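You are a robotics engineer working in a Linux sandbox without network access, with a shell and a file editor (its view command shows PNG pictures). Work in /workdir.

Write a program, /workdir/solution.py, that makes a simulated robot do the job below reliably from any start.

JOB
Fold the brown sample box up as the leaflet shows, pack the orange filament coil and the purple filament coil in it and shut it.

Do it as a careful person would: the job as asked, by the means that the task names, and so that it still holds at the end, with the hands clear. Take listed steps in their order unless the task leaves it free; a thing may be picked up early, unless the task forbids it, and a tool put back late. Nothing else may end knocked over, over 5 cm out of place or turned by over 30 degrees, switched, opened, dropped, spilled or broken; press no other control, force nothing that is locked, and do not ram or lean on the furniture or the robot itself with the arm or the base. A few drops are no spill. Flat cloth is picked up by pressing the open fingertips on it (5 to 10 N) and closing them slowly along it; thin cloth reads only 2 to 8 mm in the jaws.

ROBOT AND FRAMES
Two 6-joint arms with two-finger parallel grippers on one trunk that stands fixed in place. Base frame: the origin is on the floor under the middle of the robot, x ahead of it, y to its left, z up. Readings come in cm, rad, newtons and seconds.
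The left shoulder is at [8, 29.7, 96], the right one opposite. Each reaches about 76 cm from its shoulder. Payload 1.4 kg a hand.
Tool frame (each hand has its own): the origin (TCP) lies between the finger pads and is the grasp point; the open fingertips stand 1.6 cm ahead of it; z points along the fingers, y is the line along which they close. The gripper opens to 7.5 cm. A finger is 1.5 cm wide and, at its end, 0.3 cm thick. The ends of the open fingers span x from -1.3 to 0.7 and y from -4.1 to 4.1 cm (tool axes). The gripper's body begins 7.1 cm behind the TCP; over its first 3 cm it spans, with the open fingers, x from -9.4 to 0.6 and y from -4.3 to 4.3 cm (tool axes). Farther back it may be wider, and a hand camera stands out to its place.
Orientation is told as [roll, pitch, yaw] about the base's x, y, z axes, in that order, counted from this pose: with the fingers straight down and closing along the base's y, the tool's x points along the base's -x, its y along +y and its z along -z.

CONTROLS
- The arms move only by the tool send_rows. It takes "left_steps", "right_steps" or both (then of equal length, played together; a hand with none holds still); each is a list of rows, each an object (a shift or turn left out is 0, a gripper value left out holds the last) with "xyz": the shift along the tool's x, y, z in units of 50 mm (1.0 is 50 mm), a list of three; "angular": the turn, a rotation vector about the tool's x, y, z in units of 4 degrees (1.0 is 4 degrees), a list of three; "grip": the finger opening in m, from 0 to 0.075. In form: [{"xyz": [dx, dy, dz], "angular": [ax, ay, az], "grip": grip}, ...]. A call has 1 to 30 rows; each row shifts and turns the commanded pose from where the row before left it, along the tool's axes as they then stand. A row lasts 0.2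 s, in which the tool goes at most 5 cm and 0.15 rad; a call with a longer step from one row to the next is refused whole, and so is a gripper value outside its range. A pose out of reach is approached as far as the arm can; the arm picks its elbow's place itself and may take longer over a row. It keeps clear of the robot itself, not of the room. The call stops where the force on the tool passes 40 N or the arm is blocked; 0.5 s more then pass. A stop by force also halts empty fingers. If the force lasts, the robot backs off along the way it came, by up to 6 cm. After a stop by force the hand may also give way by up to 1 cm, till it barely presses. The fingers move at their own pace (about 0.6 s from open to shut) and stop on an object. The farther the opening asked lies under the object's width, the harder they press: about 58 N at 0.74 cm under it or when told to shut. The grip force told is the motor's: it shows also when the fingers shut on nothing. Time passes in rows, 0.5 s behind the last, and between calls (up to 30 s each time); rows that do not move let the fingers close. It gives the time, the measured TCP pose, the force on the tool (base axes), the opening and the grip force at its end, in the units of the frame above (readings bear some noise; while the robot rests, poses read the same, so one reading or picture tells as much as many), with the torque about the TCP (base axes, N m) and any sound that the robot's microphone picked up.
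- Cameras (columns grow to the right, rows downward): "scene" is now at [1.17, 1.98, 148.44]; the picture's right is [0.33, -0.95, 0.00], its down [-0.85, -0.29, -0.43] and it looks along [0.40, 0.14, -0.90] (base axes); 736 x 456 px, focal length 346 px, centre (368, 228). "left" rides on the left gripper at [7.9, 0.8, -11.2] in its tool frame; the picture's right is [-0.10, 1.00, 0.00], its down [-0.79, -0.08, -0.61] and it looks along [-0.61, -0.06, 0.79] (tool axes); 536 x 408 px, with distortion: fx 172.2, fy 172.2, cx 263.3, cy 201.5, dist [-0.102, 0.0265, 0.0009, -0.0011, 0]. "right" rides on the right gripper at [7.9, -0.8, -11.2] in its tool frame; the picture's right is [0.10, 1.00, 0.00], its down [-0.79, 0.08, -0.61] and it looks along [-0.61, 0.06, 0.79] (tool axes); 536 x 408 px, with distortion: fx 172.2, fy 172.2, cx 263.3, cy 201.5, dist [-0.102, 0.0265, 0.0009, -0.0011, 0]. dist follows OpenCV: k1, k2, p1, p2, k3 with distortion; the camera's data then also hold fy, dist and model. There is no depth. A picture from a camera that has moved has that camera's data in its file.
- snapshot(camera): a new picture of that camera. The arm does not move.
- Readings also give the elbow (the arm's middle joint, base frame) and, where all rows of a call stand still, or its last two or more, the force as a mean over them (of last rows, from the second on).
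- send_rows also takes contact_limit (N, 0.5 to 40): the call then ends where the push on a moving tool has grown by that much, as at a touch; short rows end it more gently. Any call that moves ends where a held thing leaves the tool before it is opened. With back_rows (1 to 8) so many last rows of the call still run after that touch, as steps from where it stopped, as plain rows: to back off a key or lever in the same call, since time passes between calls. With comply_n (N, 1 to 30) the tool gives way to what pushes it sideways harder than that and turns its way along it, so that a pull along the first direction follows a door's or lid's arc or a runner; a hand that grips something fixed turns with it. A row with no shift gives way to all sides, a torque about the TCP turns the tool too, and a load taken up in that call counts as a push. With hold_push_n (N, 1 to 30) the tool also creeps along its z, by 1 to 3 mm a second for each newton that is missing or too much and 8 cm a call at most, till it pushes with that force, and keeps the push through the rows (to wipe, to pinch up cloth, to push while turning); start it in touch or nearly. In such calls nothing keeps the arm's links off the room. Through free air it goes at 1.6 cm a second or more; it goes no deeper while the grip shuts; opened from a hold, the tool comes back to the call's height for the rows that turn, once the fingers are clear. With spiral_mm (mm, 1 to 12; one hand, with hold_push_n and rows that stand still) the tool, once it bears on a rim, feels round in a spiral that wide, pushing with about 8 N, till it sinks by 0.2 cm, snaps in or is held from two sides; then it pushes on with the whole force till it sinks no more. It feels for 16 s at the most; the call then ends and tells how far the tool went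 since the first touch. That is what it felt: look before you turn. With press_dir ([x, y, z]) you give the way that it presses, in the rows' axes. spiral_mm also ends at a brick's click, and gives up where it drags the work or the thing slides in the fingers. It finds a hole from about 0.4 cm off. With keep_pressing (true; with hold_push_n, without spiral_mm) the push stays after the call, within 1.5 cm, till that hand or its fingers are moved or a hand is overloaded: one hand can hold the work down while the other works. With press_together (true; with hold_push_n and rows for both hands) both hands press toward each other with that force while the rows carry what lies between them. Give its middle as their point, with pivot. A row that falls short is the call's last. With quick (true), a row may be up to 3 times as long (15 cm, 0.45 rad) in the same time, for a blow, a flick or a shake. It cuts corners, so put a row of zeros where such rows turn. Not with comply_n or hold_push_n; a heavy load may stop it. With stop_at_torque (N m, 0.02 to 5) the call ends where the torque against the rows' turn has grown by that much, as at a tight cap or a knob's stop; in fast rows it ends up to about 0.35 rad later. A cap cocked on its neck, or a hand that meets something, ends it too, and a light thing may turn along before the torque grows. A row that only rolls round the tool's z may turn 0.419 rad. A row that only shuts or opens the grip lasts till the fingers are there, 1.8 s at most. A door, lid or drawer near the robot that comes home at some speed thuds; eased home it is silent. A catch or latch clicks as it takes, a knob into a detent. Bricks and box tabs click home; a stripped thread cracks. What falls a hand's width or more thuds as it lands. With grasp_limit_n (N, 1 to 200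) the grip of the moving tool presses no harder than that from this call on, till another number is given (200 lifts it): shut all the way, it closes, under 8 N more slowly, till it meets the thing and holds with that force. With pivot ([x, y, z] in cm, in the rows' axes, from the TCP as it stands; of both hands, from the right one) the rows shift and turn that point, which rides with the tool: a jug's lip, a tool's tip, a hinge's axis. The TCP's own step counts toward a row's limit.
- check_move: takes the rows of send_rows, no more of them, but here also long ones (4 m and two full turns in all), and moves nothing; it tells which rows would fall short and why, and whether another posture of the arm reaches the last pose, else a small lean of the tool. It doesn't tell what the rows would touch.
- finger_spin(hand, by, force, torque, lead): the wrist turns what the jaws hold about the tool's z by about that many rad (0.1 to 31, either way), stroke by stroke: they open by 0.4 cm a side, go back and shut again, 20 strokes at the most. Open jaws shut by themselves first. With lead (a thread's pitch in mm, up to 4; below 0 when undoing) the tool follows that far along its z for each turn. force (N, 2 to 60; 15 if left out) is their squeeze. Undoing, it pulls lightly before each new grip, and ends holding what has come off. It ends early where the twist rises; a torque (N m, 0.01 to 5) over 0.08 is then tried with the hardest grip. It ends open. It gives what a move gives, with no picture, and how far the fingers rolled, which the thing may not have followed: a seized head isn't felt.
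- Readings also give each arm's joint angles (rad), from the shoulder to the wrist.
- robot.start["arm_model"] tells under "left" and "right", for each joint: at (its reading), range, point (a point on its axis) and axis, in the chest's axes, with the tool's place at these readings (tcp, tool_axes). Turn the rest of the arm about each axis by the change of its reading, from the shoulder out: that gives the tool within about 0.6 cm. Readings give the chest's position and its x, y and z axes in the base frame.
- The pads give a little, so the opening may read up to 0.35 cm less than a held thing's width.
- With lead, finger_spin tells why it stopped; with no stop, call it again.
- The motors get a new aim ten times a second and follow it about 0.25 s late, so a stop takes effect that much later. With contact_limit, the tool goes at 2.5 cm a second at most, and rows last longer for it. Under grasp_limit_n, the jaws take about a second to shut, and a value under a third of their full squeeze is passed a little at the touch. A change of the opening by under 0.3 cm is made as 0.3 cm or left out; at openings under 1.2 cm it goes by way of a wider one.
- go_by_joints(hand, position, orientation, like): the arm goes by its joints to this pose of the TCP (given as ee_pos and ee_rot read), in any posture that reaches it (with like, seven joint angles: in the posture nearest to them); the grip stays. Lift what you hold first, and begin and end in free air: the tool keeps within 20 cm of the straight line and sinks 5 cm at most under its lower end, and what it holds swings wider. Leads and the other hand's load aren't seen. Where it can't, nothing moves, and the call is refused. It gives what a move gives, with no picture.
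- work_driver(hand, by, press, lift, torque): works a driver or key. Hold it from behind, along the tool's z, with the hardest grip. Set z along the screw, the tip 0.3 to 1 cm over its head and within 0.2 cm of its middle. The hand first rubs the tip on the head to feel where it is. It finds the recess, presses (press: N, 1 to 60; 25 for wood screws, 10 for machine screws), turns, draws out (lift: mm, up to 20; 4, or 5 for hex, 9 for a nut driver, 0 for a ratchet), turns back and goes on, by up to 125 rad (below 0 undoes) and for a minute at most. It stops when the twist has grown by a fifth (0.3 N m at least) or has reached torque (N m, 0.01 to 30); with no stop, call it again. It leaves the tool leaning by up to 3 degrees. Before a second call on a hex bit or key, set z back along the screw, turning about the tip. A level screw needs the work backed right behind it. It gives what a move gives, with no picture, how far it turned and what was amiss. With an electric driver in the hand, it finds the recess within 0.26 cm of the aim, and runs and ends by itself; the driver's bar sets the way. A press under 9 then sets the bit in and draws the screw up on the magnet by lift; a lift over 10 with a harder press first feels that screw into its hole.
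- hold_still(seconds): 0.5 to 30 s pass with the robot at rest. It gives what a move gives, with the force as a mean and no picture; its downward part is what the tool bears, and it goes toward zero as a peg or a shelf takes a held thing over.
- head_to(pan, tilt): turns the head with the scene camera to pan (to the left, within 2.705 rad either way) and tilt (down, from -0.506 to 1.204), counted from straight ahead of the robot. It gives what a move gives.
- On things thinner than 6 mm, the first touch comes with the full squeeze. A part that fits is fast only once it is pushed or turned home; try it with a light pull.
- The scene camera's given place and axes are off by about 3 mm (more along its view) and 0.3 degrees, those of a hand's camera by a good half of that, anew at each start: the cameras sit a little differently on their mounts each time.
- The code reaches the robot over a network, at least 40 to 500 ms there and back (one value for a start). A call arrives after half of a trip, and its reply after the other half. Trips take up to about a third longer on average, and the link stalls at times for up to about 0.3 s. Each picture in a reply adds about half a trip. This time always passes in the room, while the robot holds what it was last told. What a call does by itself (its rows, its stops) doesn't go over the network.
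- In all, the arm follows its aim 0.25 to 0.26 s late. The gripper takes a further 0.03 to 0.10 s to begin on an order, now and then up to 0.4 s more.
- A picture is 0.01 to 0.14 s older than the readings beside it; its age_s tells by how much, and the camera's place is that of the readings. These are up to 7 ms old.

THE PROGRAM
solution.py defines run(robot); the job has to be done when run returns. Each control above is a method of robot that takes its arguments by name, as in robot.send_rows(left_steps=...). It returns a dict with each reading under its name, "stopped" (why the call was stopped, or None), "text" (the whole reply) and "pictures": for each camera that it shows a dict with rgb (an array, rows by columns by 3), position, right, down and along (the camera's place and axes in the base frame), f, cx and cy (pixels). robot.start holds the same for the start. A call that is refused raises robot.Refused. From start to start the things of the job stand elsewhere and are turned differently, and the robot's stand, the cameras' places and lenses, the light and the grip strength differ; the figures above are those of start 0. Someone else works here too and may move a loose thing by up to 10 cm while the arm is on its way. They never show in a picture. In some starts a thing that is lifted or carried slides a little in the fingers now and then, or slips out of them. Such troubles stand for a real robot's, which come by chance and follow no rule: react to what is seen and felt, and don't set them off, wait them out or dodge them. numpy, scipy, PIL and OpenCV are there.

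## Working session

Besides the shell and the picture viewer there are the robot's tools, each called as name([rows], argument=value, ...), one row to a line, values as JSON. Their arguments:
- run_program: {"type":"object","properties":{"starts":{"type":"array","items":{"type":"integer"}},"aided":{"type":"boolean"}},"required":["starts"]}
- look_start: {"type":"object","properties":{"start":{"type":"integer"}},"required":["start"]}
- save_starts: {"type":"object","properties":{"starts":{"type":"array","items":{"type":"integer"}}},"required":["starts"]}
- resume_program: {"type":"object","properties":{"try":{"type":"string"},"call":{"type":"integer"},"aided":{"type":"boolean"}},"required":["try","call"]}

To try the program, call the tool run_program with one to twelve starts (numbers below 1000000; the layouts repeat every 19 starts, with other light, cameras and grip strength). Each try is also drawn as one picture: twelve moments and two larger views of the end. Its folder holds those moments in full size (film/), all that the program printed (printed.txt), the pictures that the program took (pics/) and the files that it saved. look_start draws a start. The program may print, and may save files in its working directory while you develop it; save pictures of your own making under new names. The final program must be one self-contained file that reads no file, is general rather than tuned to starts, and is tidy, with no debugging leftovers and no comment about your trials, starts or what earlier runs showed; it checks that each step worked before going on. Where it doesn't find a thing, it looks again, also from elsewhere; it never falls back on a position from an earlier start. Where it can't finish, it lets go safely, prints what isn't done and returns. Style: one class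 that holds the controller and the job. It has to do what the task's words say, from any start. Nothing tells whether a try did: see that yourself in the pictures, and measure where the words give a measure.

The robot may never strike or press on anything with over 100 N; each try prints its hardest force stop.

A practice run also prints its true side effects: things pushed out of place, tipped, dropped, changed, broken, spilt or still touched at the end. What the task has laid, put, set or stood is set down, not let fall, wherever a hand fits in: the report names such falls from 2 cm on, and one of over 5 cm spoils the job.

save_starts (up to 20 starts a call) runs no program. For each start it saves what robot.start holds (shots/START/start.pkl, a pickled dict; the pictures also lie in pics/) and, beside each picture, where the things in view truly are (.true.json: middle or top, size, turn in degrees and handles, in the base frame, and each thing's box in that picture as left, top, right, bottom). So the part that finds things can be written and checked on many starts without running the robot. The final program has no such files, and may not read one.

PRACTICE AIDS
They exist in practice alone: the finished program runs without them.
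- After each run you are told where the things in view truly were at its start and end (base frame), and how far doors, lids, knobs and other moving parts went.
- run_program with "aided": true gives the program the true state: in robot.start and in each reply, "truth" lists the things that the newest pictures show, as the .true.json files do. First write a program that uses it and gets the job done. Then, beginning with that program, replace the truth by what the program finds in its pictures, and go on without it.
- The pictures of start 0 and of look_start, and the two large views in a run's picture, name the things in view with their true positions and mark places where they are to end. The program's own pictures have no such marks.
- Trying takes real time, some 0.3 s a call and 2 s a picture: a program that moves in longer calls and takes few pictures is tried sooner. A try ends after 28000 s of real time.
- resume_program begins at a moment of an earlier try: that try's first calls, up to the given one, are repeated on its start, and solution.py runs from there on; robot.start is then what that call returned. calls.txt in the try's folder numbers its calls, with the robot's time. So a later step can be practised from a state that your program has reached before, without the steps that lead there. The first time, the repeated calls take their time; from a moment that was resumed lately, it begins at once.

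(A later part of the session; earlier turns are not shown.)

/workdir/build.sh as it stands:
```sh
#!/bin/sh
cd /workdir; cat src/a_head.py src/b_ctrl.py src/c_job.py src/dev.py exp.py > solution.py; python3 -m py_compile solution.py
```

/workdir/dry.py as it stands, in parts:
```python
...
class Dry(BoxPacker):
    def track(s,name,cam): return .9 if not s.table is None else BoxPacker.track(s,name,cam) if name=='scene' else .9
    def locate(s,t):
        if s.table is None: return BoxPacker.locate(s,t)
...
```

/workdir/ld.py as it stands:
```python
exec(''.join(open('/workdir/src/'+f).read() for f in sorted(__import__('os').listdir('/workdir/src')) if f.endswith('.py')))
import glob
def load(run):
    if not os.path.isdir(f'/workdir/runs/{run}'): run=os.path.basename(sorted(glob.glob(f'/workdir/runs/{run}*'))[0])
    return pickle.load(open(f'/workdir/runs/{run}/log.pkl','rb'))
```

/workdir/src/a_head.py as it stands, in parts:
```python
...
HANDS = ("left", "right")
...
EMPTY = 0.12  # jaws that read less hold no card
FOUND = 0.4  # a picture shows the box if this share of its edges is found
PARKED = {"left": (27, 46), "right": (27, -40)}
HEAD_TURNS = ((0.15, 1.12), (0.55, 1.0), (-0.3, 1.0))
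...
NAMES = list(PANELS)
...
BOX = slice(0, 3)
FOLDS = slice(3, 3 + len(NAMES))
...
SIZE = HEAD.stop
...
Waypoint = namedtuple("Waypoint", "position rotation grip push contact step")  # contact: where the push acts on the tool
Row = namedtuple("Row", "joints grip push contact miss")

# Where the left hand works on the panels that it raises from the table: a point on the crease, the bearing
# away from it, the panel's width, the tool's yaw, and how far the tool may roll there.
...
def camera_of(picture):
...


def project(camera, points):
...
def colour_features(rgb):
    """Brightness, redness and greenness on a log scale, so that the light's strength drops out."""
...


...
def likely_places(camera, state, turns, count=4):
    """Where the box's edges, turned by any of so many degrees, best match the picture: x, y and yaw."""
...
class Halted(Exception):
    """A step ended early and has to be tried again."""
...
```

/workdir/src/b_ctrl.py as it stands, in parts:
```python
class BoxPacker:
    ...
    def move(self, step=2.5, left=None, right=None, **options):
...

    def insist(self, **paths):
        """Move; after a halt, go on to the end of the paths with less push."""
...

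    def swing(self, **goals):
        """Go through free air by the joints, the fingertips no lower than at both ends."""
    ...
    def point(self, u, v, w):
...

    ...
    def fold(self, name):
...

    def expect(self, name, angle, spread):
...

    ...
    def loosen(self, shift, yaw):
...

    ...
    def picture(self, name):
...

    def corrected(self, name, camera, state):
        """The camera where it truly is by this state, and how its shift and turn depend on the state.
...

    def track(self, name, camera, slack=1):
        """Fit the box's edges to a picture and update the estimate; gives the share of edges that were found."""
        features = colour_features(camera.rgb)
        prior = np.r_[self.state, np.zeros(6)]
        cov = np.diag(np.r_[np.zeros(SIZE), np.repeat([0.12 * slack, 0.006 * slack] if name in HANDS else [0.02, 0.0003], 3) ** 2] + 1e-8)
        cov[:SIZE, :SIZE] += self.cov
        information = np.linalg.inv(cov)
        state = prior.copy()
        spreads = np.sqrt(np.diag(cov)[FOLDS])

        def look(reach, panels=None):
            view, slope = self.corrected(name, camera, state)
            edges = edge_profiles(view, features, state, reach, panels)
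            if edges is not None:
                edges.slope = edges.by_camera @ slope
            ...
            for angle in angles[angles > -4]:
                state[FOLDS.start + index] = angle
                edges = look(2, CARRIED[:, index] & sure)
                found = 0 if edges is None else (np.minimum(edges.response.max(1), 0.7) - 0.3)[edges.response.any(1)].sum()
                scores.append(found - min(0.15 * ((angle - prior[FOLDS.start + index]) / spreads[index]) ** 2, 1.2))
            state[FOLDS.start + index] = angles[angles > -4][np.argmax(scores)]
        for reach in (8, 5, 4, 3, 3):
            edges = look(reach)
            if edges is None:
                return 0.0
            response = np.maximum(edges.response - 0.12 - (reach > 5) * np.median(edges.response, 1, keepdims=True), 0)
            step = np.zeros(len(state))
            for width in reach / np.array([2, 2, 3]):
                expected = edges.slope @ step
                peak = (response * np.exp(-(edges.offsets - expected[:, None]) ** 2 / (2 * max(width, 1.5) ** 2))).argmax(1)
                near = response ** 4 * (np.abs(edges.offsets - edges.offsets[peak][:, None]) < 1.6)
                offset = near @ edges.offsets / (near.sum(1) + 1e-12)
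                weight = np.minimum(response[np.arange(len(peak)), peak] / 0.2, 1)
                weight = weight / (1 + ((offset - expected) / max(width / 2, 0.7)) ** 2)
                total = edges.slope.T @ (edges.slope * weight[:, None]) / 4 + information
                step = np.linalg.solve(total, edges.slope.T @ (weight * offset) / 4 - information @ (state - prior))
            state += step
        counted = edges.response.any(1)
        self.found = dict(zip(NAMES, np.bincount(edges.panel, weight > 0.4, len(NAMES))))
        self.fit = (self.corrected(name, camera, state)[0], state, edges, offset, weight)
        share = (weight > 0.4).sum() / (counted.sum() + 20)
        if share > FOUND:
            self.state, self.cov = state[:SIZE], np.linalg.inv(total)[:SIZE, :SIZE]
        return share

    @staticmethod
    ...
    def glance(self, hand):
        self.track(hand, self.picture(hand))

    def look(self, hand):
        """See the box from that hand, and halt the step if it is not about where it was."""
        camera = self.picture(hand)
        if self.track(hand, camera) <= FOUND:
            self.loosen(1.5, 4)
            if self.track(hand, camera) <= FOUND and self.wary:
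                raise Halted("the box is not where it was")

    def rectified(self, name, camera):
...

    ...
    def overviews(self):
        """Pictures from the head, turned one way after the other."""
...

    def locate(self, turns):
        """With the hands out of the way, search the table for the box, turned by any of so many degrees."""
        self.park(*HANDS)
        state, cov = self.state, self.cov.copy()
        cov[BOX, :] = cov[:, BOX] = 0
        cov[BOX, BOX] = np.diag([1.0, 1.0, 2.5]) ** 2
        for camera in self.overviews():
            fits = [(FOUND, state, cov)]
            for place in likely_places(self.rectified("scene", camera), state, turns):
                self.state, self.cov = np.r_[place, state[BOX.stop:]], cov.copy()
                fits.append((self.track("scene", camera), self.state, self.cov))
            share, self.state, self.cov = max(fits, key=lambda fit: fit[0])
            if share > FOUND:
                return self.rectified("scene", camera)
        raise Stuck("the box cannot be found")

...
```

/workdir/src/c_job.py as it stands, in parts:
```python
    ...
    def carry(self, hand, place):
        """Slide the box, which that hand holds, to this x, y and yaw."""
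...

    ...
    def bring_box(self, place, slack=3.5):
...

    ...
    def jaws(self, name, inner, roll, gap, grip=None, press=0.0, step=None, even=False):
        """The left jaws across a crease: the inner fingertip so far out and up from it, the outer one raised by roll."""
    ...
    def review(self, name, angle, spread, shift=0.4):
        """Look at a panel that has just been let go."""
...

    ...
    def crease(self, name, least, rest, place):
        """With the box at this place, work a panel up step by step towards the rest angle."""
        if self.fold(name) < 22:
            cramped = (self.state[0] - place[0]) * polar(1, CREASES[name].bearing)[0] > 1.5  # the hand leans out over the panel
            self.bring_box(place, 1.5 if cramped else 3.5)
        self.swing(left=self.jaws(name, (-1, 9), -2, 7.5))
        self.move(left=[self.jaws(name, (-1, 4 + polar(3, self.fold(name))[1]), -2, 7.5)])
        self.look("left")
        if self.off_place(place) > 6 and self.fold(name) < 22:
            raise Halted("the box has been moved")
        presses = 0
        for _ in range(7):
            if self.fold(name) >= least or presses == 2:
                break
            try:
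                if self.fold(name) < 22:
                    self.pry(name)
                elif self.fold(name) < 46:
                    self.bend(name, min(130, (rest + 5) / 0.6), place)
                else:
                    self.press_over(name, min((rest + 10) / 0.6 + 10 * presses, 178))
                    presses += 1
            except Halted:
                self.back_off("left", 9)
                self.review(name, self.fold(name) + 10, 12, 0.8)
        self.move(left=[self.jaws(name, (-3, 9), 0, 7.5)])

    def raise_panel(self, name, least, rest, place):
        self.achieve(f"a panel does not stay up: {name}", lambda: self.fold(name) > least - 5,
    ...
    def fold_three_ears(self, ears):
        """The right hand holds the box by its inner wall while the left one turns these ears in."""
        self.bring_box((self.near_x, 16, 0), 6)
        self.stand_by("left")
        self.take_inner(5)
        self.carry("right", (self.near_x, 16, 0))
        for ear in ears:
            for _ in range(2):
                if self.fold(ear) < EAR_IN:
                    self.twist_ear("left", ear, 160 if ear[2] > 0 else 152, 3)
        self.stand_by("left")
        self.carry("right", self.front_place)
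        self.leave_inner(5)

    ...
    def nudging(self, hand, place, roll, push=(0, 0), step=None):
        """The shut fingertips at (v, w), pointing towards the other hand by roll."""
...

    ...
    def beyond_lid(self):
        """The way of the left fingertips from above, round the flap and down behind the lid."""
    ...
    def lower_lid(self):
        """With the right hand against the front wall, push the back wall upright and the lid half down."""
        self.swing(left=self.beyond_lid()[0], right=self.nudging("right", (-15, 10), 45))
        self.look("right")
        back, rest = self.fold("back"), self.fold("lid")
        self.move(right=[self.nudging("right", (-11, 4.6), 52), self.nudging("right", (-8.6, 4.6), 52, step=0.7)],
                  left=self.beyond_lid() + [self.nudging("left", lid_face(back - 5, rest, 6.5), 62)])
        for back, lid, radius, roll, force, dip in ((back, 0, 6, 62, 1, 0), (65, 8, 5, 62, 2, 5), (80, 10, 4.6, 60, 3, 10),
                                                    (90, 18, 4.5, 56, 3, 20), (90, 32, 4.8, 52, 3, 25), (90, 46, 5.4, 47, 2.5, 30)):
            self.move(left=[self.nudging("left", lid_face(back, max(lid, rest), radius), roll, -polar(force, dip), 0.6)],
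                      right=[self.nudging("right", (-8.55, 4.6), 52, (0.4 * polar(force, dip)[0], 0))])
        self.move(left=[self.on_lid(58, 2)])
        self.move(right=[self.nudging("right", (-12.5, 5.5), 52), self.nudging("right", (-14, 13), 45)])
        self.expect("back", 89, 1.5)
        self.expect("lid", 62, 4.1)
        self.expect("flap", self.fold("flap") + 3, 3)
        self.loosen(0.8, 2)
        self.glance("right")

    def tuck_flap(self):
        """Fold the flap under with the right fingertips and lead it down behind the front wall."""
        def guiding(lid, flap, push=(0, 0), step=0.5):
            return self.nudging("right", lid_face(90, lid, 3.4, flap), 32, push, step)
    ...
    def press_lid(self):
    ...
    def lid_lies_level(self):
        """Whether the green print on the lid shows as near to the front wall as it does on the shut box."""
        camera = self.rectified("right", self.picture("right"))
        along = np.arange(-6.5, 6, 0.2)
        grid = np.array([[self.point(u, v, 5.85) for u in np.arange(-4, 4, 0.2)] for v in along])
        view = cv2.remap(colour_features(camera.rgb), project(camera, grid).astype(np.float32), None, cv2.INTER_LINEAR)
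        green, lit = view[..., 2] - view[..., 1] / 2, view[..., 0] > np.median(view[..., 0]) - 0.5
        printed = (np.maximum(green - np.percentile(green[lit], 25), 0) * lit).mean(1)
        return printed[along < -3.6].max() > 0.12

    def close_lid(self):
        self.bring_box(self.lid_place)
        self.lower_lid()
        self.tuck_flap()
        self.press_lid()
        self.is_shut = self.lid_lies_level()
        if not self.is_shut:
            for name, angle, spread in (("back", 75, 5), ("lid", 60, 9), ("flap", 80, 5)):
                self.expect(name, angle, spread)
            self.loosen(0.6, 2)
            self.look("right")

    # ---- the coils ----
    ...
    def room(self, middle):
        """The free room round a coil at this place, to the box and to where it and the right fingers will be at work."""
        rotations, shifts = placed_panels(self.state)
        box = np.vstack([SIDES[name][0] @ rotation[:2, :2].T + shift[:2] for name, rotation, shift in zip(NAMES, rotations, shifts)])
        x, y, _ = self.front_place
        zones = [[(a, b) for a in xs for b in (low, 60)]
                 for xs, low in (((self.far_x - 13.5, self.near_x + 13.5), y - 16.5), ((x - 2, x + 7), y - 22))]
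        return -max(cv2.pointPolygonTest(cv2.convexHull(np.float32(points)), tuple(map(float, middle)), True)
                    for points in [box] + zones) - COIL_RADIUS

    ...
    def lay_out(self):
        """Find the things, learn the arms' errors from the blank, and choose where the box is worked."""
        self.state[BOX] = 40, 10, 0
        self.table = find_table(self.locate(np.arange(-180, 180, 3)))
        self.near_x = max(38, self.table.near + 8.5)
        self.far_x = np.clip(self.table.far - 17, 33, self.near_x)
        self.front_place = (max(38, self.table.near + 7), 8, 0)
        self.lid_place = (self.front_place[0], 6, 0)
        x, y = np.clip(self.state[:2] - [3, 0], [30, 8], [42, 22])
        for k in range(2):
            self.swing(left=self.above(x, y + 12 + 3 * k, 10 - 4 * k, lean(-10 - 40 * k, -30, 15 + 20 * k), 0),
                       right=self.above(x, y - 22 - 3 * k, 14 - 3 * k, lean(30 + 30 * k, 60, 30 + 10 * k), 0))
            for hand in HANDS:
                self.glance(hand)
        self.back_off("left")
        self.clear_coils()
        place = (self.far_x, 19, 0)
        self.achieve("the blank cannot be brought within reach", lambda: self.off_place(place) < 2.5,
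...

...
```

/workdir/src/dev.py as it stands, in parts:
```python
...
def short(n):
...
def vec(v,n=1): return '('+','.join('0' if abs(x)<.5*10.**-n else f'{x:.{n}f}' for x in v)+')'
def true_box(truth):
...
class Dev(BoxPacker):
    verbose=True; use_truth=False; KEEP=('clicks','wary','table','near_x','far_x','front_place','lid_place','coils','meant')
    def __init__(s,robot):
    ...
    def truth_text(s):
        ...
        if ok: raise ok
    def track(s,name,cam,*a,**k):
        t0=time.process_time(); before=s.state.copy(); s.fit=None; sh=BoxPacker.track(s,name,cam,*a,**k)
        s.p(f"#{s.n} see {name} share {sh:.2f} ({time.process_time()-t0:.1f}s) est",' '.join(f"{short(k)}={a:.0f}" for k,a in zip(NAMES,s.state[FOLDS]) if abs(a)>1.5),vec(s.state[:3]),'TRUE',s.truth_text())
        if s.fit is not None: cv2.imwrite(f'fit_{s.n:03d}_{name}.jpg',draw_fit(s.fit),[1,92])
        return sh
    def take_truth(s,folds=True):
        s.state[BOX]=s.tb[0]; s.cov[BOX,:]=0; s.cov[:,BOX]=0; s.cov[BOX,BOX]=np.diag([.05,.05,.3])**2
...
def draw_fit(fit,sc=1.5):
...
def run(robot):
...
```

```bash
cd /workdir && python3 - <<'EOF'
p='src/b_ctrl.py'; s=open(p).read()
def rep(a,b,n=1):
    global s
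    assert s.count(a)==n,(a,s.count(a)); s=s.replace(a,b)
rep('''    def track(self, name, camera, slack=1):
        """Fit the box's edges to a picture and update the estimate; gives the share of edges that were found."""
        features = colour_features(camera.rgb)
        prior = np.r_[self.state, np.zeros(6)]
        cov = np.diag(np.r_[np.zeros(SIZE), np.repeat([0.12 * slack, 0.006 * slack] if name in HANDS else [0.02, 0.0003], 3) ** 2] + 1e-8)
        cov[:SIZE, :SIZE] += self.cov
''','''    def fit(self, name, camera, guess, guess_cov):
        """Lay the box's edges on a picture, beginning with a guess."""
        features = colour_features(camera.rgb)
        prior = np.r_[guess, np.zeros(6)]
        cov = np.diag(np.r_[np.zeros(SIZE), np.repeat([0.12, 0.006] if name in HANDS else [0.02, 0.0003], 3) ** 2] + 1e-8)
        cov[:SIZE, :SIZE] += guess_cov
''')
rep('''            if edges is None:
                return 0.0
''','''            if edges is None:
                return Fit(0.0, guess, guess_cov)
''')
rep('''        counted = edges.response.any(1)
        self.found = dict(zip(NAMES, np.bincount(edges.panel, weight > 0.4, len(NAMES))))
        self.fit = (self.corrected(name, camera, state)[0], state, edges, offset, weight)
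        share = (weight > 0.4).sum() / (counted.sum() + 20)
        if share > FOUND:
            self.state, self.cov = state[:SIZE], np.linalg.inv(total)[:SIZE, :SIZE]
        return share
''','''        self.drawn = (self.corrected(name, camera, state)[0], state, edges, offset, weight)  # DEV
        wide = look(7) or edges
        clear = wide.response[:, np.abs(wide.offsets) <= 1].max(1) - np.median(wide.response, 1) > 0.08
        share = sum(found.sum() / (each.response.any(1).sum() + 20) for found, each in ((weight > 0.4, edges), (clear, wide))) / 2
        return Fit(share, state[:SIZE], np.linalg.inv(total)[:SIZE, :SIZE])

    def adopt(self, fits):
        """Make the best of these fits the estimate, if it shows the box."""
        best = max(fits, key=lambda fit: fit.share)
        if best.share > FOUND:
            self.state, self.cov = best.state, best.cov
        return best.share > FOUND

    def track(self, name, camera):
        """Update the estimate from a picture; where the edges fit poorly, also try the box farther off."""
        fits = [self.fit(name, camera, self.state, self.cov)]
        for shift, yaw in ((1.5, 3), (3, 6)):
            if max(fit.share for fit in fits) < SURE:
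                cov = self.cov.copy()
                cov[BOX, BOX] += np.diag([shift, shift, yaw]) ** 2
                fit = self.fit(name, camera, self.state, cov)
                fits.append(fit._replace(share=fit.share - 0.02 * shift))
        return self.adopt(fits)
''')
rep('''        self.track(hand, self.picture(hand))

    def look(self, hand):
        """See the box from that hand, and halt the step if it is not about where it was."""
        camera = self.picture(hand)
        if self.track(hand, camera) <= FOUND:
            self.loosen(1.5, 4)
            if self.track(hand, camera) <= FOUND and self.wary:
                raise Halted("the box is not where it was")
''','''        return self.track(hand, self.picture(hand))

    def look(self, hand):
        """See the box from that hand, and halt the step if it is not about where it was."""
        if not self.glance(hand) and self.wary:
            raise Halted("the box is not where it was")
''')
rep('''        state, cov = self.state, self.cov.copy()
        cov[BOX, :] = cov[:, BOX] = 0
        cov[BOX, BOX] = np.diag([1.0, 1.0, 2.5]) ** 2
        for camera in self.overviews():
            fits = [(FOUND, state, cov)]
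            for place in likely_places(self.rectified("scene", camera), state, turns):
                self.state, self.cov = np.r_[place, state[BOX.stop:]], cov.copy()
                fits.append((self.track("scene", camera), self.state, self.cov))
            share, self.state, self.cov = max(fits, key=lambda fit: fit[0])
            if share > FOUND:
                return self.rectified("scene", camera)
''','''        cov = self.cov.copy()
        cov[BOX, :] = cov[:, BOX] = 0
        cov[BOX, BOX] = np.diag([1.0, 1.0, 2.5]) ** 2
        for camera in self.overviews():
            places = [self.state[BOX]] + likely_places(self.rectified("scene", camera), self.state, turns)
            if self.adopt([self.fit("scene", camera, np.r_[place, self.state[BOX.stop:]], cov) for place in places]):
                return self.rectified("scene", camera)
''')
open(p,'w').write(s)
p='src/a_head.py'; s=open(p).read()
rep("FOUND = 0.4  # a picture shows the box if this share of its edges is found\n","FOUND, SURE = 0.52, 0.58  # a picture shows the box, or beyond doubt, if this share of its edges is found\n")
rep('Row = namedtuple("Row", "joints grip push contact miss")\n','Row = namedtuple("Row", "joints grip push contact miss")\nFit = namedtuple("Fit", "share state cov")\n')
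open(p,'w').write(s)
p='src/dev.py'; s=open(p).read()
rep('''    def track(s,name,cam,*a,**k):
        t0=time.process_time(); before=s.state.copy(); s.fit=None; sh=BoxPacker.track(s,name,cam,*a,**k)
        s.p(f"#{s.n} see {name} share {sh:.2f} ({time.process_time()-t0:.1f}s) est",' '.join(f"{short(k)}={a:.0f}" for k,a in zip(NAMES,s.state[FOLDS]) if abs(a)>1.5),vec(s.state[:3]),'TRUE',s.truth_text())
        if s.fit is not None: cv2.imwrite(f'fit_{s.n:03d}_{name}.jpg',draw_fit(s.fit),[1,92])
        return sh
''','''    def fit(s,name,cam,*a):
        s.drawn=None; f=BoxPacker.fit(s,name,cam,*a); s.fits.append((f.share,name,s.drawn)); return f
    def adopt(s,fits):
        ok=BoxPacker.adopt(s,fits); sh,name,drawn=max(s.fits,key=lambda f:f[0]); s.fits=[]
        s.p(f"#{s.n} see {name} share {max(f.share for f in fits):.2f} ({len(fits)}) est",' '.join(f"{short(k)}={a:.0f}" for k,a in zip(NAMES,s.state[FOLDS]) if abs(a)>1.5),vec(s.state[:3]),'TRUE',s.truth_text())
        if drawn is not None: cv2.imwrite(f'fit_{s.n:03d}_{name}.jpg',draw_fit(drawn),[1,92])
        return ok
''')
rep("'coils','meant')","'coils','meant','is_shut')")
open(p,'w').write(s)
p='dry.py'; s=open(p).read()
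rep("    def track(s,name,cam): return .9 if not s.table is None else BoxPacker.track(s,name,cam) if name=='scene' else .9\n","    def track(s,name,cam): return True\n")
open(p,'w').write(s)
EOF
cat > t6.py <<'EOF'
# head-camera fit quality: starts and logged scene pictures
from ld import *
from multiprocessing import Pool
def one(run):
    log=pickle.load(open(run+'/log.pkl','rb')); b=BoxPacker.__new__(BoxPacker); b.arms=log[0]['arms']; tb=None; out=[]; first=True
    for e in log:
        if 'clock' in e['reply']: b.now=e['reply']
        if 'truth' in e['reply']: tb=true_box(e['reply']['truth']) or tb
        if e['call']=='snapshot' and e['kw']['camera']=='scene' and tb[2]>70 and (first or e['n']>60):
            cam=camera_of(e['reply']['pictures']['scene']); b.state=e['state'].copy(); cov=e['cov'].copy()
            cov[BOX,:]=cov[:,BOX]=0; cov[BOX,BOX]=np.diag([1,1,2.5])**2
            fits=[b.fit('scene',cam,np.r_[p,b.state[3:]],cov) for p in [b.state[:3]]+likely_places(b.rectified('scene',cam),b.state,np.arange(-180,180,3) if first else np.arange(-30,31,3))]
            first=False
            er=[np.linalg.norm((f.state[:3]-tb[0])*[1,1,.25]) for f in fits]
            g=[f.share for f,x in zip(fits,er) if x<1.5]; w=[f.share for f,x in zip(fits,er) if x>=1.5]
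            out.append(f"{run[-9:]}#{e['n']} {max(g+[0]):.2f}/{max(w+[0]):.2f}")
    return out
if __name__=='__main__':
    with Pool(2) as p: print(' | '.join(sum(p.map(one,sorted(glob.glob('/workdir/runs/06[678]*')),1),[])))
EOF
export OMP_NUM_THREADS=1 OPENBLAS_NUM_THREADS=1; time python3 t6.py
```

```text
66_start0#5 0.90/0.70 | 66_start0#117 0.76/0.37 | 66_start0#306 0.81/0.38 | 66_start0#323 0.78/0.00 | 66_start0#325 0.79/0.38 | 66_start0#344 0.78/0.40 | 6_start10#5 0.90/0.70 | 6_start10#146 0.73/0.56 | 6_start10#338 0.87/0.40 | 6_start13#5 0.92/0.69 | 6_start13#139 0.82/0.50 | 6_start13#324 0.85/0.00 | 66_start4#5 0.87/0.63 | 66_start4#68 0.88/0.34 | 66_start6#5 0.83/0.41 | 66_start6#67 0.82/0.38 | 66_start6#80 0.85/0.44 | 66_start9#5 0.87/0.68 | 66_start9#74 0.89/0.48 | 66_start9#179 0.77/0.37 | 66_start9#384 0.87/0.43 | 67_start1#5 0.88/0.65 | 67_start1#119 0.85/0.49 | 67_start1#330 0.81/0.39 | 67_start1#339 0.82/0.38 | 67_start1#341 0.80/0.41 | 67_start1#350 0.81/0.39 | 67_start1#352 0.83/0.41 | 67_start1#361 0.81/0.39 | 67_start1#363 0.81/0.41 | 67_start1#373 0.82/0.40 | 67_start1#375 0.82/0.40 | 67_start1#384 0.82/0.39 | 67_start1#386 0.82/0.40 | 67_start1#395 0.82/0.39 | 67_start1#397 0.82/0.40 | 67_start1#407 0.82/0.40 | 67_start1#409 0.82/0.40 | 7_start15#5 0.91/0.70 | 7_start15#122 0.74/0.50 | 7_start15#317 0.81/0.43 | 7_start17#5 0.92/0.68 | 7_start17#122 0.64/0.50 | 7_start17#315 0.80/0.45 | 7_start18#5 0.89/0.68 | 7_start18#104 0.72/0.51 | 7_start18#301 0.83/0.00 | 7_start18#310 0.84/0.00 | 7_start18#312 0.84/0.00 | 7_start18#321 0.84/0.00 | 7_start18#323 0.84/0.00 | 7_start18#334 0.85/0.00 | 7_start18#337 0.85/0.00 | 7_start18#348 0.85/0.00 | 7_start18#351 0.85/0.00 | 7_start18#362 0.85/0.40 | 7_start18#365 0.86/0.00 | 7_start18#376 0.85/0.00 | 7_start18#379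 0.85/0.00 | 7_start18#388 0.85/0.39 | 7_start18#391 0.86/0.40 | 67_start3#5 0.84/0.64 | 67_start3#120 0.70/0.52 | 67_start3#308 0.85/0.33 | 67_start3#394 0.54/0.41 | 67_start4#5 0.88/0.63 | 67_start4#127 0.81/0.54 | 67_start4#314 0.84/0.35 | 67_start5#5 0.91/0.67 | 67_start5#103 0.67/0.49 | 67_start5#297 0.79/0.46 | 67_start6#5 0.83/0.41 | 67_start6#128 0.83/0.61 | 67_start6#335 0.80/0.40 | 67_start7#5 0.88/0.67 | 67_start7#115 0.80/0.56 | 67_start7#304 0.84/0.52 | 67_start7#314 0.84/0.52 | 67_start7#316 0.85/0.41 | 67_start7#326 0.84/0.39 | 67_start7#328 0.85/0.41 | 67_start7#337 0.85/0.53 | 67_start7#339 0.86/0.53 | 67_start7#348 0.86/0.53 | 67_start7#350 0.85/0.40 | 67_start7#362 0.85/0.40 | 67_start7#365 0.86/0.41 | 67_start7#374 0.85/0.52 | 67_start7#376 0.86/0.52 | 67_start7#386 0.86/0.53 | 67_start7#388 0.86/0.53 | 67_start8#5 0.88/0.69 | 67_start8#120 0.72/0.50 | 67_start8#310 0.82/0.41 | 67_start8#386 0.55/0.47 | 67_start8#438 0.49/0.36 | 68_start1#5 0.88/0.64 | 68_start1#119 0.86/0.50 | 68_start1#315 0.81/0.40 | 8_start11#5 0.90/0.68 | 8_start11#114 0.79/0.49 | 8_start11#309 0.83/0.40 | 8_start12#5 0.91/0.69 | 8_start12#112 0.77/0.46 | 8_start12#305 0.83/0.46 | 8_start14#5 0.91/0.69 | 8_start16#5 0.90/0.66 | 8_start16#131 0.75/0.53 | 8_start16#333 0.85/0.36 | 8_start18#5 0.89/0.69 | 8_start18#113 0.72/0.50 | 8_start18#313 0.84/0.36 | 68_start2#5 0.92/0.68 | 68_start2#105 0.78/0.39 | 68_start2#289 0.82/0.43 | 68_start3#5 0.85/0.64 | 68_start3#128 0.73/0.51 | 68_start3#301 0.86/0.43 | 68_start3#327 0.80/0.33 | 68_start6#5 0.83/0.41 | 68_start6#145 0.83/0.41 | 68_start6#349 0.81/0.39 | 68_start7#5 0.88/0.67 | 68_start7#118 0.76/0.51 | 68_start7#315 0.83/0.30
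real	1m12.575s
user	2m18.422s
sys	0m3.167s
```

```bash
cd /workdir && cat > t4.py <<'EOF'
from ld import *
def score(b,cam):
    along=np.arange(-6.5,6,.2)
    grid=np.array([[b.point(u,v,5.85) for u in np.arange(-4,4,.2)] for v in along])
    view=cv2.remap(colour_features(cam.rgb),project(cam,grid).astype(np.float32),None,cv2.INTER_LINEAR)
    green=(view[...,2]-view[...,1]/2)
    lit=view[...,0]>np.median(view[...,0])-.5
    green=green-np.median(green[lit])
    return f"{(np.maximum(green,0)*lit).mean(1)[along<-3.6].max():.2f},{(green<-.5).mean():.2f},{(green<-.8).mean():.2f}"
out=[]
for run in sorted(glob.glob('/workdir/runs/06[678]*')):
    log=pickle.load(open(run+'/log.pkl','rb')); b=BoxPacker.__new__(BoxPacker); b.arms=log[0]['arms']; k=0
    for i,e in enumerate(log):
        if 'clock' in e['reply']: b.now=e['reply']
        tr={t['name']:t for t in e['reply'].get('truth',[])}
        lid=tr.get('brown sample box lid')
        if e['call']=='snapshot' and e['kw']['camera']=='right' and lid and lid['now']>30 and k<3:
            k+=1; b.state=e['state']; cam=b.rectified('right',camera_of(e['reply']['pictures']['right']))
            out.append((round(lid['now']),score(b,cam)))
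print(' | '.join(f'{a}:{b}' for a,b in sorted(out)))
EOF
python3 t4.py; grep -h "see right" runs/068*/trace.txt | grep -E "est.*lid=[3-9][0-9]" | sed -E 's/.*share ([0-9.]+).*est.* lid=([0-9]+) flap=([0-9]+).*TRUE.* lid=([0-9]+) flap=([0-9]+).*/\1 \2\/\4 \3\/\5/' | tr '\n' '|'
```

```text
36:0.01,0.25,0.16 | 41:0.00,0.33,0.24 | 41:0.01,0.24,0.16 | 56:0.00,0.30,0.20 | 56:0.00,0.31,0.19 | 57:0.00,0.20,0.11 | 57:0.00,0.21,0.10 | 57:0.00,0.22,0.12 | 57:0.00,0.25,0.13 | 57:0.00,0.27,0.17 | 57:0.00,0.32,0.18 | 58:0.00,0.24,0.12 | 58:0.00,0.25,0.14 | 58:0.00,0.33,0.20 | 58:0.01,0.23,0.12 | 59:0.00,0.14,0.09 | 59:0.00,0.18,0.11 | 59:0.00,0.21,0.13 | 60:0.00,0.22,0.14 | 60:0.02,0.12,0.07 | 60:0.03,0.12,0.07 | 60:0.03,0.12,0.08 | 82:0.00,0.00,0.00 | 82:0.00,0.00,0.00 | 83:0.00,0.00,0.00 | 83:0.00,0.00,0.00 | 84:0.00,0.00,0.00 | 84:0.00,0.00,0.00 | 85:0.00,0.00,0.00 | 85:0.00,0.00,0.00 | 85:0.00,0.00,0.00 | 86:0.00,0.00,0.00 | 86:0.00,0.00,0.00 | 87:0.00,0.00,0.00 | 87:0.00,0.00,0.00 | 87:0.00,0.00,0.00 | 87:0.01,0.00,0.00 | 88:0.00,0.00,0.00 | 88:0.00,0.00,0.00 | 88:0.00,0.00,0.00 | 89:0.13,0.00,0.00 | 93:0.10,0.00,0.00 | 93:0.10,0.00,0.00 | 93:0.11,0.00,0.00 | 93:0.11,0.00,0.00 | 93:0.11,0.00,0.00 | 93:0.11,0.00,0.00 | 93:0.13,0.00,0.00 | 94:0.09,0.00,0.00 | 94:0.09,0.00,0.00 | 94:0.09,0.00,0.00 | 94:0.10,0.00,0.00 | 94:0.11,0.00,0.00 | 94:0.11,0.00,0.00 | 94:0.11,0.00,0.00 | 94:0.12,0.00,0.00 | 94:0.12,0.00,0.00 | 94:0.12,0.00,0.00 | 94:0.12,0.00,0.00 | 94:0.13,0.00,0.00
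0.69 59/57 74/71|0.54 79/87 94/92|0.70 62/60 74/71|0.56 79/87 94/92|0.60 61/59 74/72|0.56 78/87 94/93|0.69 58/56 73/71|0.59 78/83 94/95|0.63 60/57 72/69|0.66 86/86 95/93|0.49 61/58 75/72|0.52 80/84 95/95|0.58 42/36 71/72|0.38 80/41 95/84|0.59 59/57 74/71|0.72 84/85 95/94|0.73 60/58 72/70|0.64 83/86 95/92|
```

```bash
cd /workdir && python3 - <<'EOF'
p='src/c_job.py'; s=open(p).read()
def rep(a,b,n=1):
    global s
    assert s.count(a)==n,(a,s.count(a)); s=s.replace(a,b)
rep('''        """Whether the green print on the lid shows as near to the front wall as it does on the shut box."""''',
'''        """Whether the lid hides the coils, and its green print comes as near to the front wall as on a shut box."""''')
rep('''        return printed[along < -3.6].max() > 0.12
''','''        return printed[along < -3.6].max() > 0.12 and (green < np.median(green) - 0.5).mean() < 0.04
''')
rep('''        self.lower_lid()
        self.tuck_flap()
        self.press_lid()
        self.is_shut = self.lid_lies_level()
        if not self.is_shut:
            for name, angle, spread in (("back", 75, 5), ("lid", 60, 9), ("flap", 80, 5)):
                self.expect(name, angle, spread)
            self.loosen(0.6, 2)
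            self.look("right")
''','''        self.swing(left=self.beyond_lid()[0], right=self.nudging("right", (-15, 10), 45))
        self.look("right")
        with suppress(Halted):
            self.lower_lid()
            self.tuck_flap()
            self.press_lid()
            self.is_shut = self.lid_lies_level()
        if not self.is_shut:
            self.expect("back", 45, 10)
            self.expect("lid", 20, 10)
            self.insist(right=[self.nudging("right", (-14, 14), 45)])
            self.insist(left=self.beyond_lid()[::-1])
            raise Halted("the lid has not stayed shut")
''')
rep('''        self.swing(left=self.beyond_lid()[0], right=self.nudging("right", (-15, 10), 45))
        self.look("right")
        back, rest =''','''        back, rest =''')
rep('''        self.glance("right")

    def tuck_flap''','''        self.glance("right")
        if self.fold("lid") < 48:
            raise Halted("the lid does not come down")

    def tuck_flap''')
rep('''        self.move(left=[self.jaws(name, (-3, 9), 0, 7.5)])
''','''        self.move(left=[self.jaws(name, (-3, 9), 0, 7.5)])
        self.review(name, self.fold(name), 5)
''')
rep("max(38, self.table.near + 8.5)","max(38, self.table.near + 13)")
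rep('''        self.front_place = (max(38, self.table.near + 7), 8, 0)
        self.lid_place = (self.front_place[0], 6, 0)
''','''        front_x = max(38, self.table.near + 8.5)
        self.front_place, self.lid_place = (front_x, 8 - 0.6 * (front_x - 38), 0), (front_x, 6, 0)
''')
open(p,'w').write(s)
EOF
sh build.sh; python3 dry.py 13 15 14 8 2 3
```

```text
   put orange (48.3,-18.7) -> (50.6,-23.2) 15.0
13 far 47 near 47 front 42 t=752 n=352 {'creasel': 0.8, 'pryl': 1.6, 'bendl': 0.7, 'lay_sidel': 1.5, 'twist_earr': 0.9} {'lift_front': 13.5, 'tuck_ear': 12.9}
   put orange (43.2,-16.0) -> (42.3,-23.2) 15.0
   put purple (61.2,-12.7) -> (57.3,-18.2) 25.0
15 far 46 near 46 front 42 t=762 n=357 {'creasel': 0.5, 'lay_sidel': 1.2, 'twist_earr': 0.9} {'lift_front': 13.4, 'tuck_ear': 12.9}
   put orange (44.1,-12.7) -> (50.7,-22.6) 15.0
14 far 46 near 46 front 41 t=740 n=346 {'twist_earr': 0.9} {'lift_front': 13.4, 'tuck_ear': 12.9}
   put orange (42.3,-19.0) -> (40.7,-21.6) 15.0
8 far 43 near 43 front 38 t=733 n=343 {} {'lift_front': 13.1, 'tuck_ear': 12.7}
2 far 42 near 42 front 38 t=713 n=332 {'twist_earr': 0.9} {'lift_front': 13.1, 'tuck_ear': 12.7}
   put orange (29.7,-21.4) -> (32.3,-26.6) 3.038782705569263
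3 far 34 near 38 front 38 t=758 n=358 {} {'lift_front': 13.1, 'tuck_ear': 12.7}
```

```bash
cd /workdir && python3 - <<'EOF'
p='src/c_job.py'; s=open(p).read()
def rep(a,b,n=1):
    global s
    assert s.count(a)==n,(a,s.count(a)); s=s.replace(a,b)
rep("np.clip(self.table.far - 17, 33, self.near_x)","np.clip(self.table.far - 17, 33, min(self.near_x, 42))")
rep('''        self.bring_box((self.near_x, 16, 0), 6)
''','''        place = (self.front_place[0], 16, 0)
        self.bring_box(place, 6.5)
''')
rep('self.carry("right", (self.near_x, 16, 0))','self.carry("right", place)')
rep('''        zones = [[(a, b) for a in xs for b in (low, 60)]
                 for xs, low in (((self.far_x - 13.5, self.near_x + 13.5), y - 16.5), ((x - 2, x + 7), y - 22))]''',
'''        zones = [[(a, b) for a in xs for b in (low, 60)]
                 for xs, low in (((self.far_x - 14, self.near_x + 14), -4), ((x - 11.5, x + 11.5), y - 16.5), ((x - 2, x + 7), y - 22))]''')
open(p,'w').write(s)
EOF
sh build.sh; python3 dry.py 13 15 14 10 9 6 4 0
```

```text
   put orange (48.3,-18.7) -> (50.6,-23.2) 15.0
13 far 42 near 47 front 42 t=772 n=367 {'twist_earr': 0.9} {'lift_front': 13.5, 'tuck_ear': 12.9}
   put orange (43.2,-16.0) -> (42.3,-23.2) 15.0
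15 far 42 near 46 front 42 t=757 n=359 {'twist_earr': 0.9} {'lift_front': 13.4, 'tuck_ear': 12.9}
   put orange (44.1,-12.7) -> (50.7,-22.6) 15.0
14 far 42 near 46 front 41 t=761 n=361 {'twist_earr': 0.9} {'lift_front': 13.4, 'tuck_ear': 12.9}
   put orange (46.5,-18.4) -> (51.7,-16.5) 15.0
10 far 42 near 43 front 38 t=742 n=349 {} {'lift_front': 13.1, 'tuck_ear': 12.7}
   put orange (39.0,-9.7) -> (50.9,-14.3) 15.0
9 far 38 near 38 front 38 t=750 n=349 {} {'lift_front': 13.1, 'tuck_ear': 12.7}
   put purple (45.0,-15.1) -> (51.7,-15.5) 15.0
6 far 34 near 38 front 38 t=764 n=362 {'twist_earr': 0.9} {'lift_front': 13.1, 'tuck_ear': 12.7}
   put orange (33.0,2.0) -> (29.1,-14.6) 15.0
4 far 36 near 38 front 38 t=763 n=358 {} {'lift_front': 13.1, 'tuck_ear': 12.7}
   put orange (30.9,-7.0) -> (29.4,-14.6) 15.0
0 far 38 near 38 front 38 t=738 n=347 {'twist_earr': 0.9} {'lift_front': 13.1, 'tuck_ear': 12.7}
```

run_program(starts=[223,241,262,269,293,314,323,346,370,385], aided=true)

```text
start 223: the program ran to its end; ended at 467 s after 221 calls; force stops 0; side effects: none; picture: runs/069_start223/film.png
truly, at the start (base frame, cm): brown sample box middle [48.1, 17.4, 74.2], turned 25.0 degrees; orange filament coil middle [48.1, -13.4, 74.8], turned -54.0 degrees; brown sample box inside top [48.0, 17.6, 74.3], turned 25.0 degrees; purple filament coil middle [65.2, -22.0, 74.8], turned 128.0 degrees; brown sample box left back ear middle [34.0, 22.8, 74.2], turned to -0.0 degrees (shut 90.0, open 0.0); brown sample box left side middle [38.5, 13.0, 74.2], turned to -0.0 degrees (shut 90.0, open 0.0); brown sample box left lid wing middle [30.3, 33.5, 74.2], turned to -0.0 degrees (shut 90.0, open 0.0); brown sample box back wall middle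 [43.5, 27.5, 74.2], turned to -0.1 degrees (shut 90.0, open 0.0); brown sample box left front ear middle [43.0, 3.3, 74.2], turned to 0.0 degrees (shut 90.0, open 0.0); brown sample box lid middle [39.1, 37.1, 74.2], turned to 0.0 degrees (shut 90.0, open 0.0); brown sample box front wall middle [52.7, 7.4, 74.2], turned to 0.0 degrees (shut 90.0, open 0.0); brown sample box right back ear middle [53.2, 31.6, 74.2], turned to -0.0 degrees (shut 90.0, open 0.0); brown sample box lid flap middle [34.9, 46.3, 74.1], turned to -0.0 degrees (shut 90.0, open 0.0); brown sample box wall top middle [54.1, 4.4, 74.2], turned to -0.0 degrees (shut 90.0, open 0.0); brown sample box right side middle [57.7, 21.8, 74.2], turned to -0.0 degrees (shut 90.0, open 0.0); brown sample box right lid wing middle [47.5, 41.3, 74.2], turned to -0.0 degrees (shut 90.0, open 0.0)
truly, at the end (base frame, cm): brown sample box middle [39.9, 6.7, 74.1], turned 0.0 degrees; orange filament coil middle [47.0, -22.4, 74.8], turned -53.0 degrees; brown sample box inside top [39.9, 6.9, 74.3], turned 0.0 degrees; purple filament coil middle [65.2, -22.0, 74.8], turned 128.0 degrees; brown sample box lid flap middle [39.9, 38.4, 74.2], turned to 0.0 degrees (shut 90.0, open 0.0); brown sample box left lid wing middle [30.5, 28.7, 74.2], turned to 0.2 degrees (shut 90.0, open 0.0); brown sample box lid middle [39.9, 28.4, 74.1], turned to -0.0 degrees (shut 90.0, open 0.0); third computer middle [31.5, 76.0, 82.6], turned 150.0 degrees; brown sample box right lid wing middle [49.4, 28.7, 74.2], turned to 0.2 degrees (shut 90.0, open 0.0); brown sample box left back ear middle [34.7, 15.0, 77.5], turned to 82.1 degrees (shut 90.0, open 0.0); brown sample box back wall middle [39.9, 17.8, 74.1], turned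 to -0.0 degrees (shut 90.0, open 0.0); brown sample box inner wall middle [40.0, -10.1, 76.0], turned to 38.4 degrees (shut 90.0, open 0.0); brown sample box right back ear middle [45.4, 15.0, 77.6], turned to 82.3 degrees (shut 90.0, open 0.0); brown sample box wall top middle [40.0, -7.6, 74.2], turned to -0.1 degrees (shut 90.0, open 0.0); brown sample box left front ear middle [34.7, -1.7, 77.5], turned to 77.7 degrees (shut 90.0, open 0.0); brown sample box left side middle [31.8, 6.7, 77.0], turned to 80.6 degrees (shut 90.0, open 0.0)
truly, parts that move: brown sample box left back ear turns from 90 (shut) to 0 (open) degrees: -0 at the start, -11.6 to 158.8 on the way, 82.1 at the end; brown sample box left side turns from 90 (shut) to 0 (open) degrees: -0 at the start, -0 to 140.4 on the way, 80.6 at the end; brown sample box left lid wing turns from 90 (shut) to 0 (open) degrees: -0 at the start, -0 to 0.2 on the way, 0.2 at the end; brown sample box back wall turns from 90 (shut) to 0 (open) degrees: -0.1 at the start, -1.3 to 0.3 on the way, -0 at the end; brown sample box left front ear turns from 90 (shut) to 0 (open) degrees: 0 at the start, -11.7 to 150.6 on the way, 77.7 at the end; brown sample box lid turns from 90 (shut) to 0 (open) degrees: 0 at the start, -0.2 to 0.1 on the way, -0 at the end; brown sample box front wall turns from 90 (shut) to 0 (open) degrees: 0 at the start, -0.4 to 0.9 on the way, 0.5 at the end; brown sample box right back ear turns from 90 (shut) to 0 (open) degrees: -0 at the start, -7.6 to 158.9 on the way, 82.3 at the end
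Not done: folding the box, packing the coils, shutting the box (the last ear does not stay in).

start 241: the program ran to its end; ended at 1149 s after 448 calls; force stops 4, the hardest at 40 N; side effects: none; picture: runs/069_start241/film.png
truly, at the start (base frame, cm): brown sample box middle [51.3, 15.1, 74.1], turned 33.0 degrees; orange filament coil middle [48.6, -16.8, 74.8], turned -157.0 degrees; brown sample box inside top [51.2, 15.3, 74.3], turned 33.0 degrees; purple filament coil middle [65.6, -14.6, 74.8], turned -63.0 degrees; brown sample box left back ear middle [36.6, 18.4, 74.1], turned to 0.0 degrees (shut 90.0, open 0.0); brown sample box left side middle [42.4, 9.4, 74.1], turned to -0.0 degrees (shut 90.0, open 0.0); brown sample box left lid wing middle [31.5, 28.4, 74.1], turned to 0.0 degrees (shut 90.0, open 0.0); brown sample box back wall middle [45.3, 24.4, 74.1], turned to -0.0 degrees (shut 90.0, open 0.0); brown sample box lid middle [39.6, 33.3, 74.1], turned to -0.0 degrees (shut 90.0, open 0.0); brown sample box left front ear middle [48.3, 0.4, 74.1], turned to -0.0 degrees (shut 90.0, open 0.0); brown sample box front wall middle [57.3, 5.8, 74.1], turned to -0.0 degrees (shut 90.0, open 0.0); brown sample box lid flap middle [34.1, 41.7, 74.1], turned to 0.0 degrees (shut 90.0, open 0.0); brown sample box right back ear middle [54.3, 29.9, 74.1], turned to 0.0 degrees (shut 90.0, open 0.0); brown sample box wall top middle [59.1, 3.1, 74.1], turned to -0.0 degrees (shut 90.0, open 0.0); brown sample box right lid wing middle [47.3, 38.7, 74.1], turned to 0.0 degrees (shut 90.0, open 0.0); brown sample box right side middle [60.2, 20.9, 74.1], turned to -0.0 degrees (shut 90.0, open 0.0)
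truly, at the end (base frame, cm): brown sample box middle [42.1, 6.1, 74.1], turned 1.0 degrees; orange filament coil middle [41.8, 6.4, 75.1], turned -180.0 degrees; brown sample box inside top [42.1, 6.2, 74.3], turned 1.0 degrees; purple filament coil middle [42.0, 6.6, 76.8], turned -74.0 degrees; third computer middle [31.5, 81.0, 82.6], turned 150.0 degrees; brown sample box left back ear middle [37.3, 13.7, 77.0], turned to 93.3 degrees (shut 90.0, open 0.0); brown sample box back wall middle [42.0, 14.3, 77.1], turned to 88.3 degrees (shut 90.0, open 0.0); brown sample box right back ear middle [46.7, 13.8, 77.1], turned to 92.5 degrees (shut 90.0, open 0.0); brown sample box wall top middle [42.2, -1.8, 80.0], turned to 88.5 degrees (shut 90.0, open 0.0); brown sample box left lid wing middle [34.9, 6.4, 77.4], turned to 91.5 degrees (shut 90.0, open 0.0); brown sample box front wall middle [42.2, -2.1, 77.1], turned to 89.5 degrees (shut 90.0, open 0.0); brown sample box left side middle [34.4, 6.0, 77.1], turned to 90.1 degrees (shut 90.0, open 0.0); brown sample box inner wall middle [42.2, -1.4, 77.1], turned to 90.8 degrees (shut 90.0, open 0.0); brown sample box lid middle [42.1, 6.7, 79.7], turned to 93.8 degrees (shut 90.0, open 0.0)
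truly, parts that move: brown sample box left back ear turns from 90 (shut) to 0 (open) degrees: 0 at the start, -11 to 172 on the way, 93.3 at the end; brown sample box left side turns from 90 (shut) to 0 (open) degrees: -0 at the start, -0 to 140.1 on the way, 90.1 at the end; brown sample box left lid wing turns from 90 (shut) to 0 (open) degrees: 0 at the start, 0 to 160.1 on the way, 91.5 at the end; brown sample box back wall turns from 90 (shut) to 0 (open) degrees: -0 at the start, -1.5 to 90.7 on the way, 88.3 at the end; brown sample box lid turns from 90 (shut) to 0 (open) degrees: -0 at the start, -1.3 to 93.8 on the way, 93.8 at the end; brown sample box left front ear turns from 90 (shut) to 0 (open) degrees: -0 at the start, -11.1 to 150.9 on the way, 89.6 at the end; brown sample box front wall turns from 90 (shut) to 0 (open) degrees: -0 at the start, -0.7 to 90.6 on the way, 89.5 at the end; brown sample box lid flap turns from 90 (shut) to 0 (open) degrees: 0 at the start, 0 to 127.8 on the way, 86.1 at the end

start 262: the program ran to its end; ended at 858 s after 408 calls; force stops 1, the hardest at 40 N; side effects: none; picture: runs/069_start262/film.png
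truly, at the start (base frame, cm): brown sample box middle [54.2, 13.9, 74.1], turned 19.0 degrees; orange filament coil middle [42.6, -17.0, 74.8], turned 22.0 degrees; brown sample box inside top [54.1, 14.1, 74.3], turned 19.0 degrees; purple filament coil middle [60.1, -14.9, 74.8], turned 67.0 degrees; brown sample box left back ear middle [40.8, 20.8, 74.1], turned to 0.0 degrees (shut 90.0, open 0.0); brown sample box left front ear middle [47.6, 0.4, 74.1], turned to -0.0 degrees (shut 90.0, open 0.0); brown sample box left side middle [44.2, 10.6, 74.1], turned to -0.0 degrees (shut 90.0, open 0.0); brown sample box left lid wing middle [38.2, 31.8, 74.1], turned to 0.0 degrees (shut 90.0, open 0.0); brown sample box back wall middle [50.7, 24.4, 74.1], turned to -0.0 degrees (shut 90.0, open 0.0); brown sample box lid middle [47.3, 34.4, 74.1], turned to 0.0 degrees (shut 90.0, open 0.0); brown sample box inner wall middle [59.8, -2.7, 74.1], turned to -0.0 degrees (shut 90.0, open 0.0); brown sample box wall top middle [58.7, 0.4, 74.1], turned to -0.0 degrees (shut 90.0, open 0.0); brown sample box front wall middle [57.7, 3.4, 74.1], turned to -0.0 degrees (shut 90.0, open 0.0); brown sample box lid flap middle [44.1, 44.0, 74.1], turned to 0.0 degrees (shut 90.0, open 0.0); brown sample box right back ear middle [60.8, 27.5, 74.1], turned to 0.0 degrees (shut 90.0, open 0.0); brown sample box right side middle [64.2, 17.3, 74.1], turned to -0.0 degrees (shut 90.0, open 0.0)
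truly, at the end (base frame, cm): brown sample box middle [43.0, 4.9, 74.1], turned 0.0 degrees; orange filament coil middle [42.5, 5.2, 75.1], turned -14.0 degrees; brown sample box inside top [43.0, 5.1, 74.3], turned 0.0 degrees; purple filament coil middle [42.6, 5.4, 76.8], turned 51.0 degrees; third computer middle [31.5, 81.0, 82.6], turned 150.0 degrees; brown sample box left back ear middle [38.3, 12.5, 77.0], turned to 96.0 degrees (shut 90.0, open 0.0); brown sample box back wall middle [43.0, 13.2, 77.1], turned to 88.6 degrees (shut 90.0, open 0.0); brown sample box wall top middle [43.0, -2.9, 80.0], turned to 87.4 degrees (shut 90.0, open 0.0); brown sample box right back ear middle [47.7, 12.4, 77.0], turned to 97.4 degrees (shut 90.0, open 0.0); brown sample box front wall middle [43.0, -3.2, 77.1], turned to 89.5 degrees (shut 90.0, open 0.0); brown sample box inner wall middle [43.0, -2.5, 77.1], turned to 91.9 degrees (shut 90.0, open 0.0); brown sample box lid flap middle [43.0, -2.1, 76.9], turned to 86.3 degrees (shut 90.0, open 0.0)
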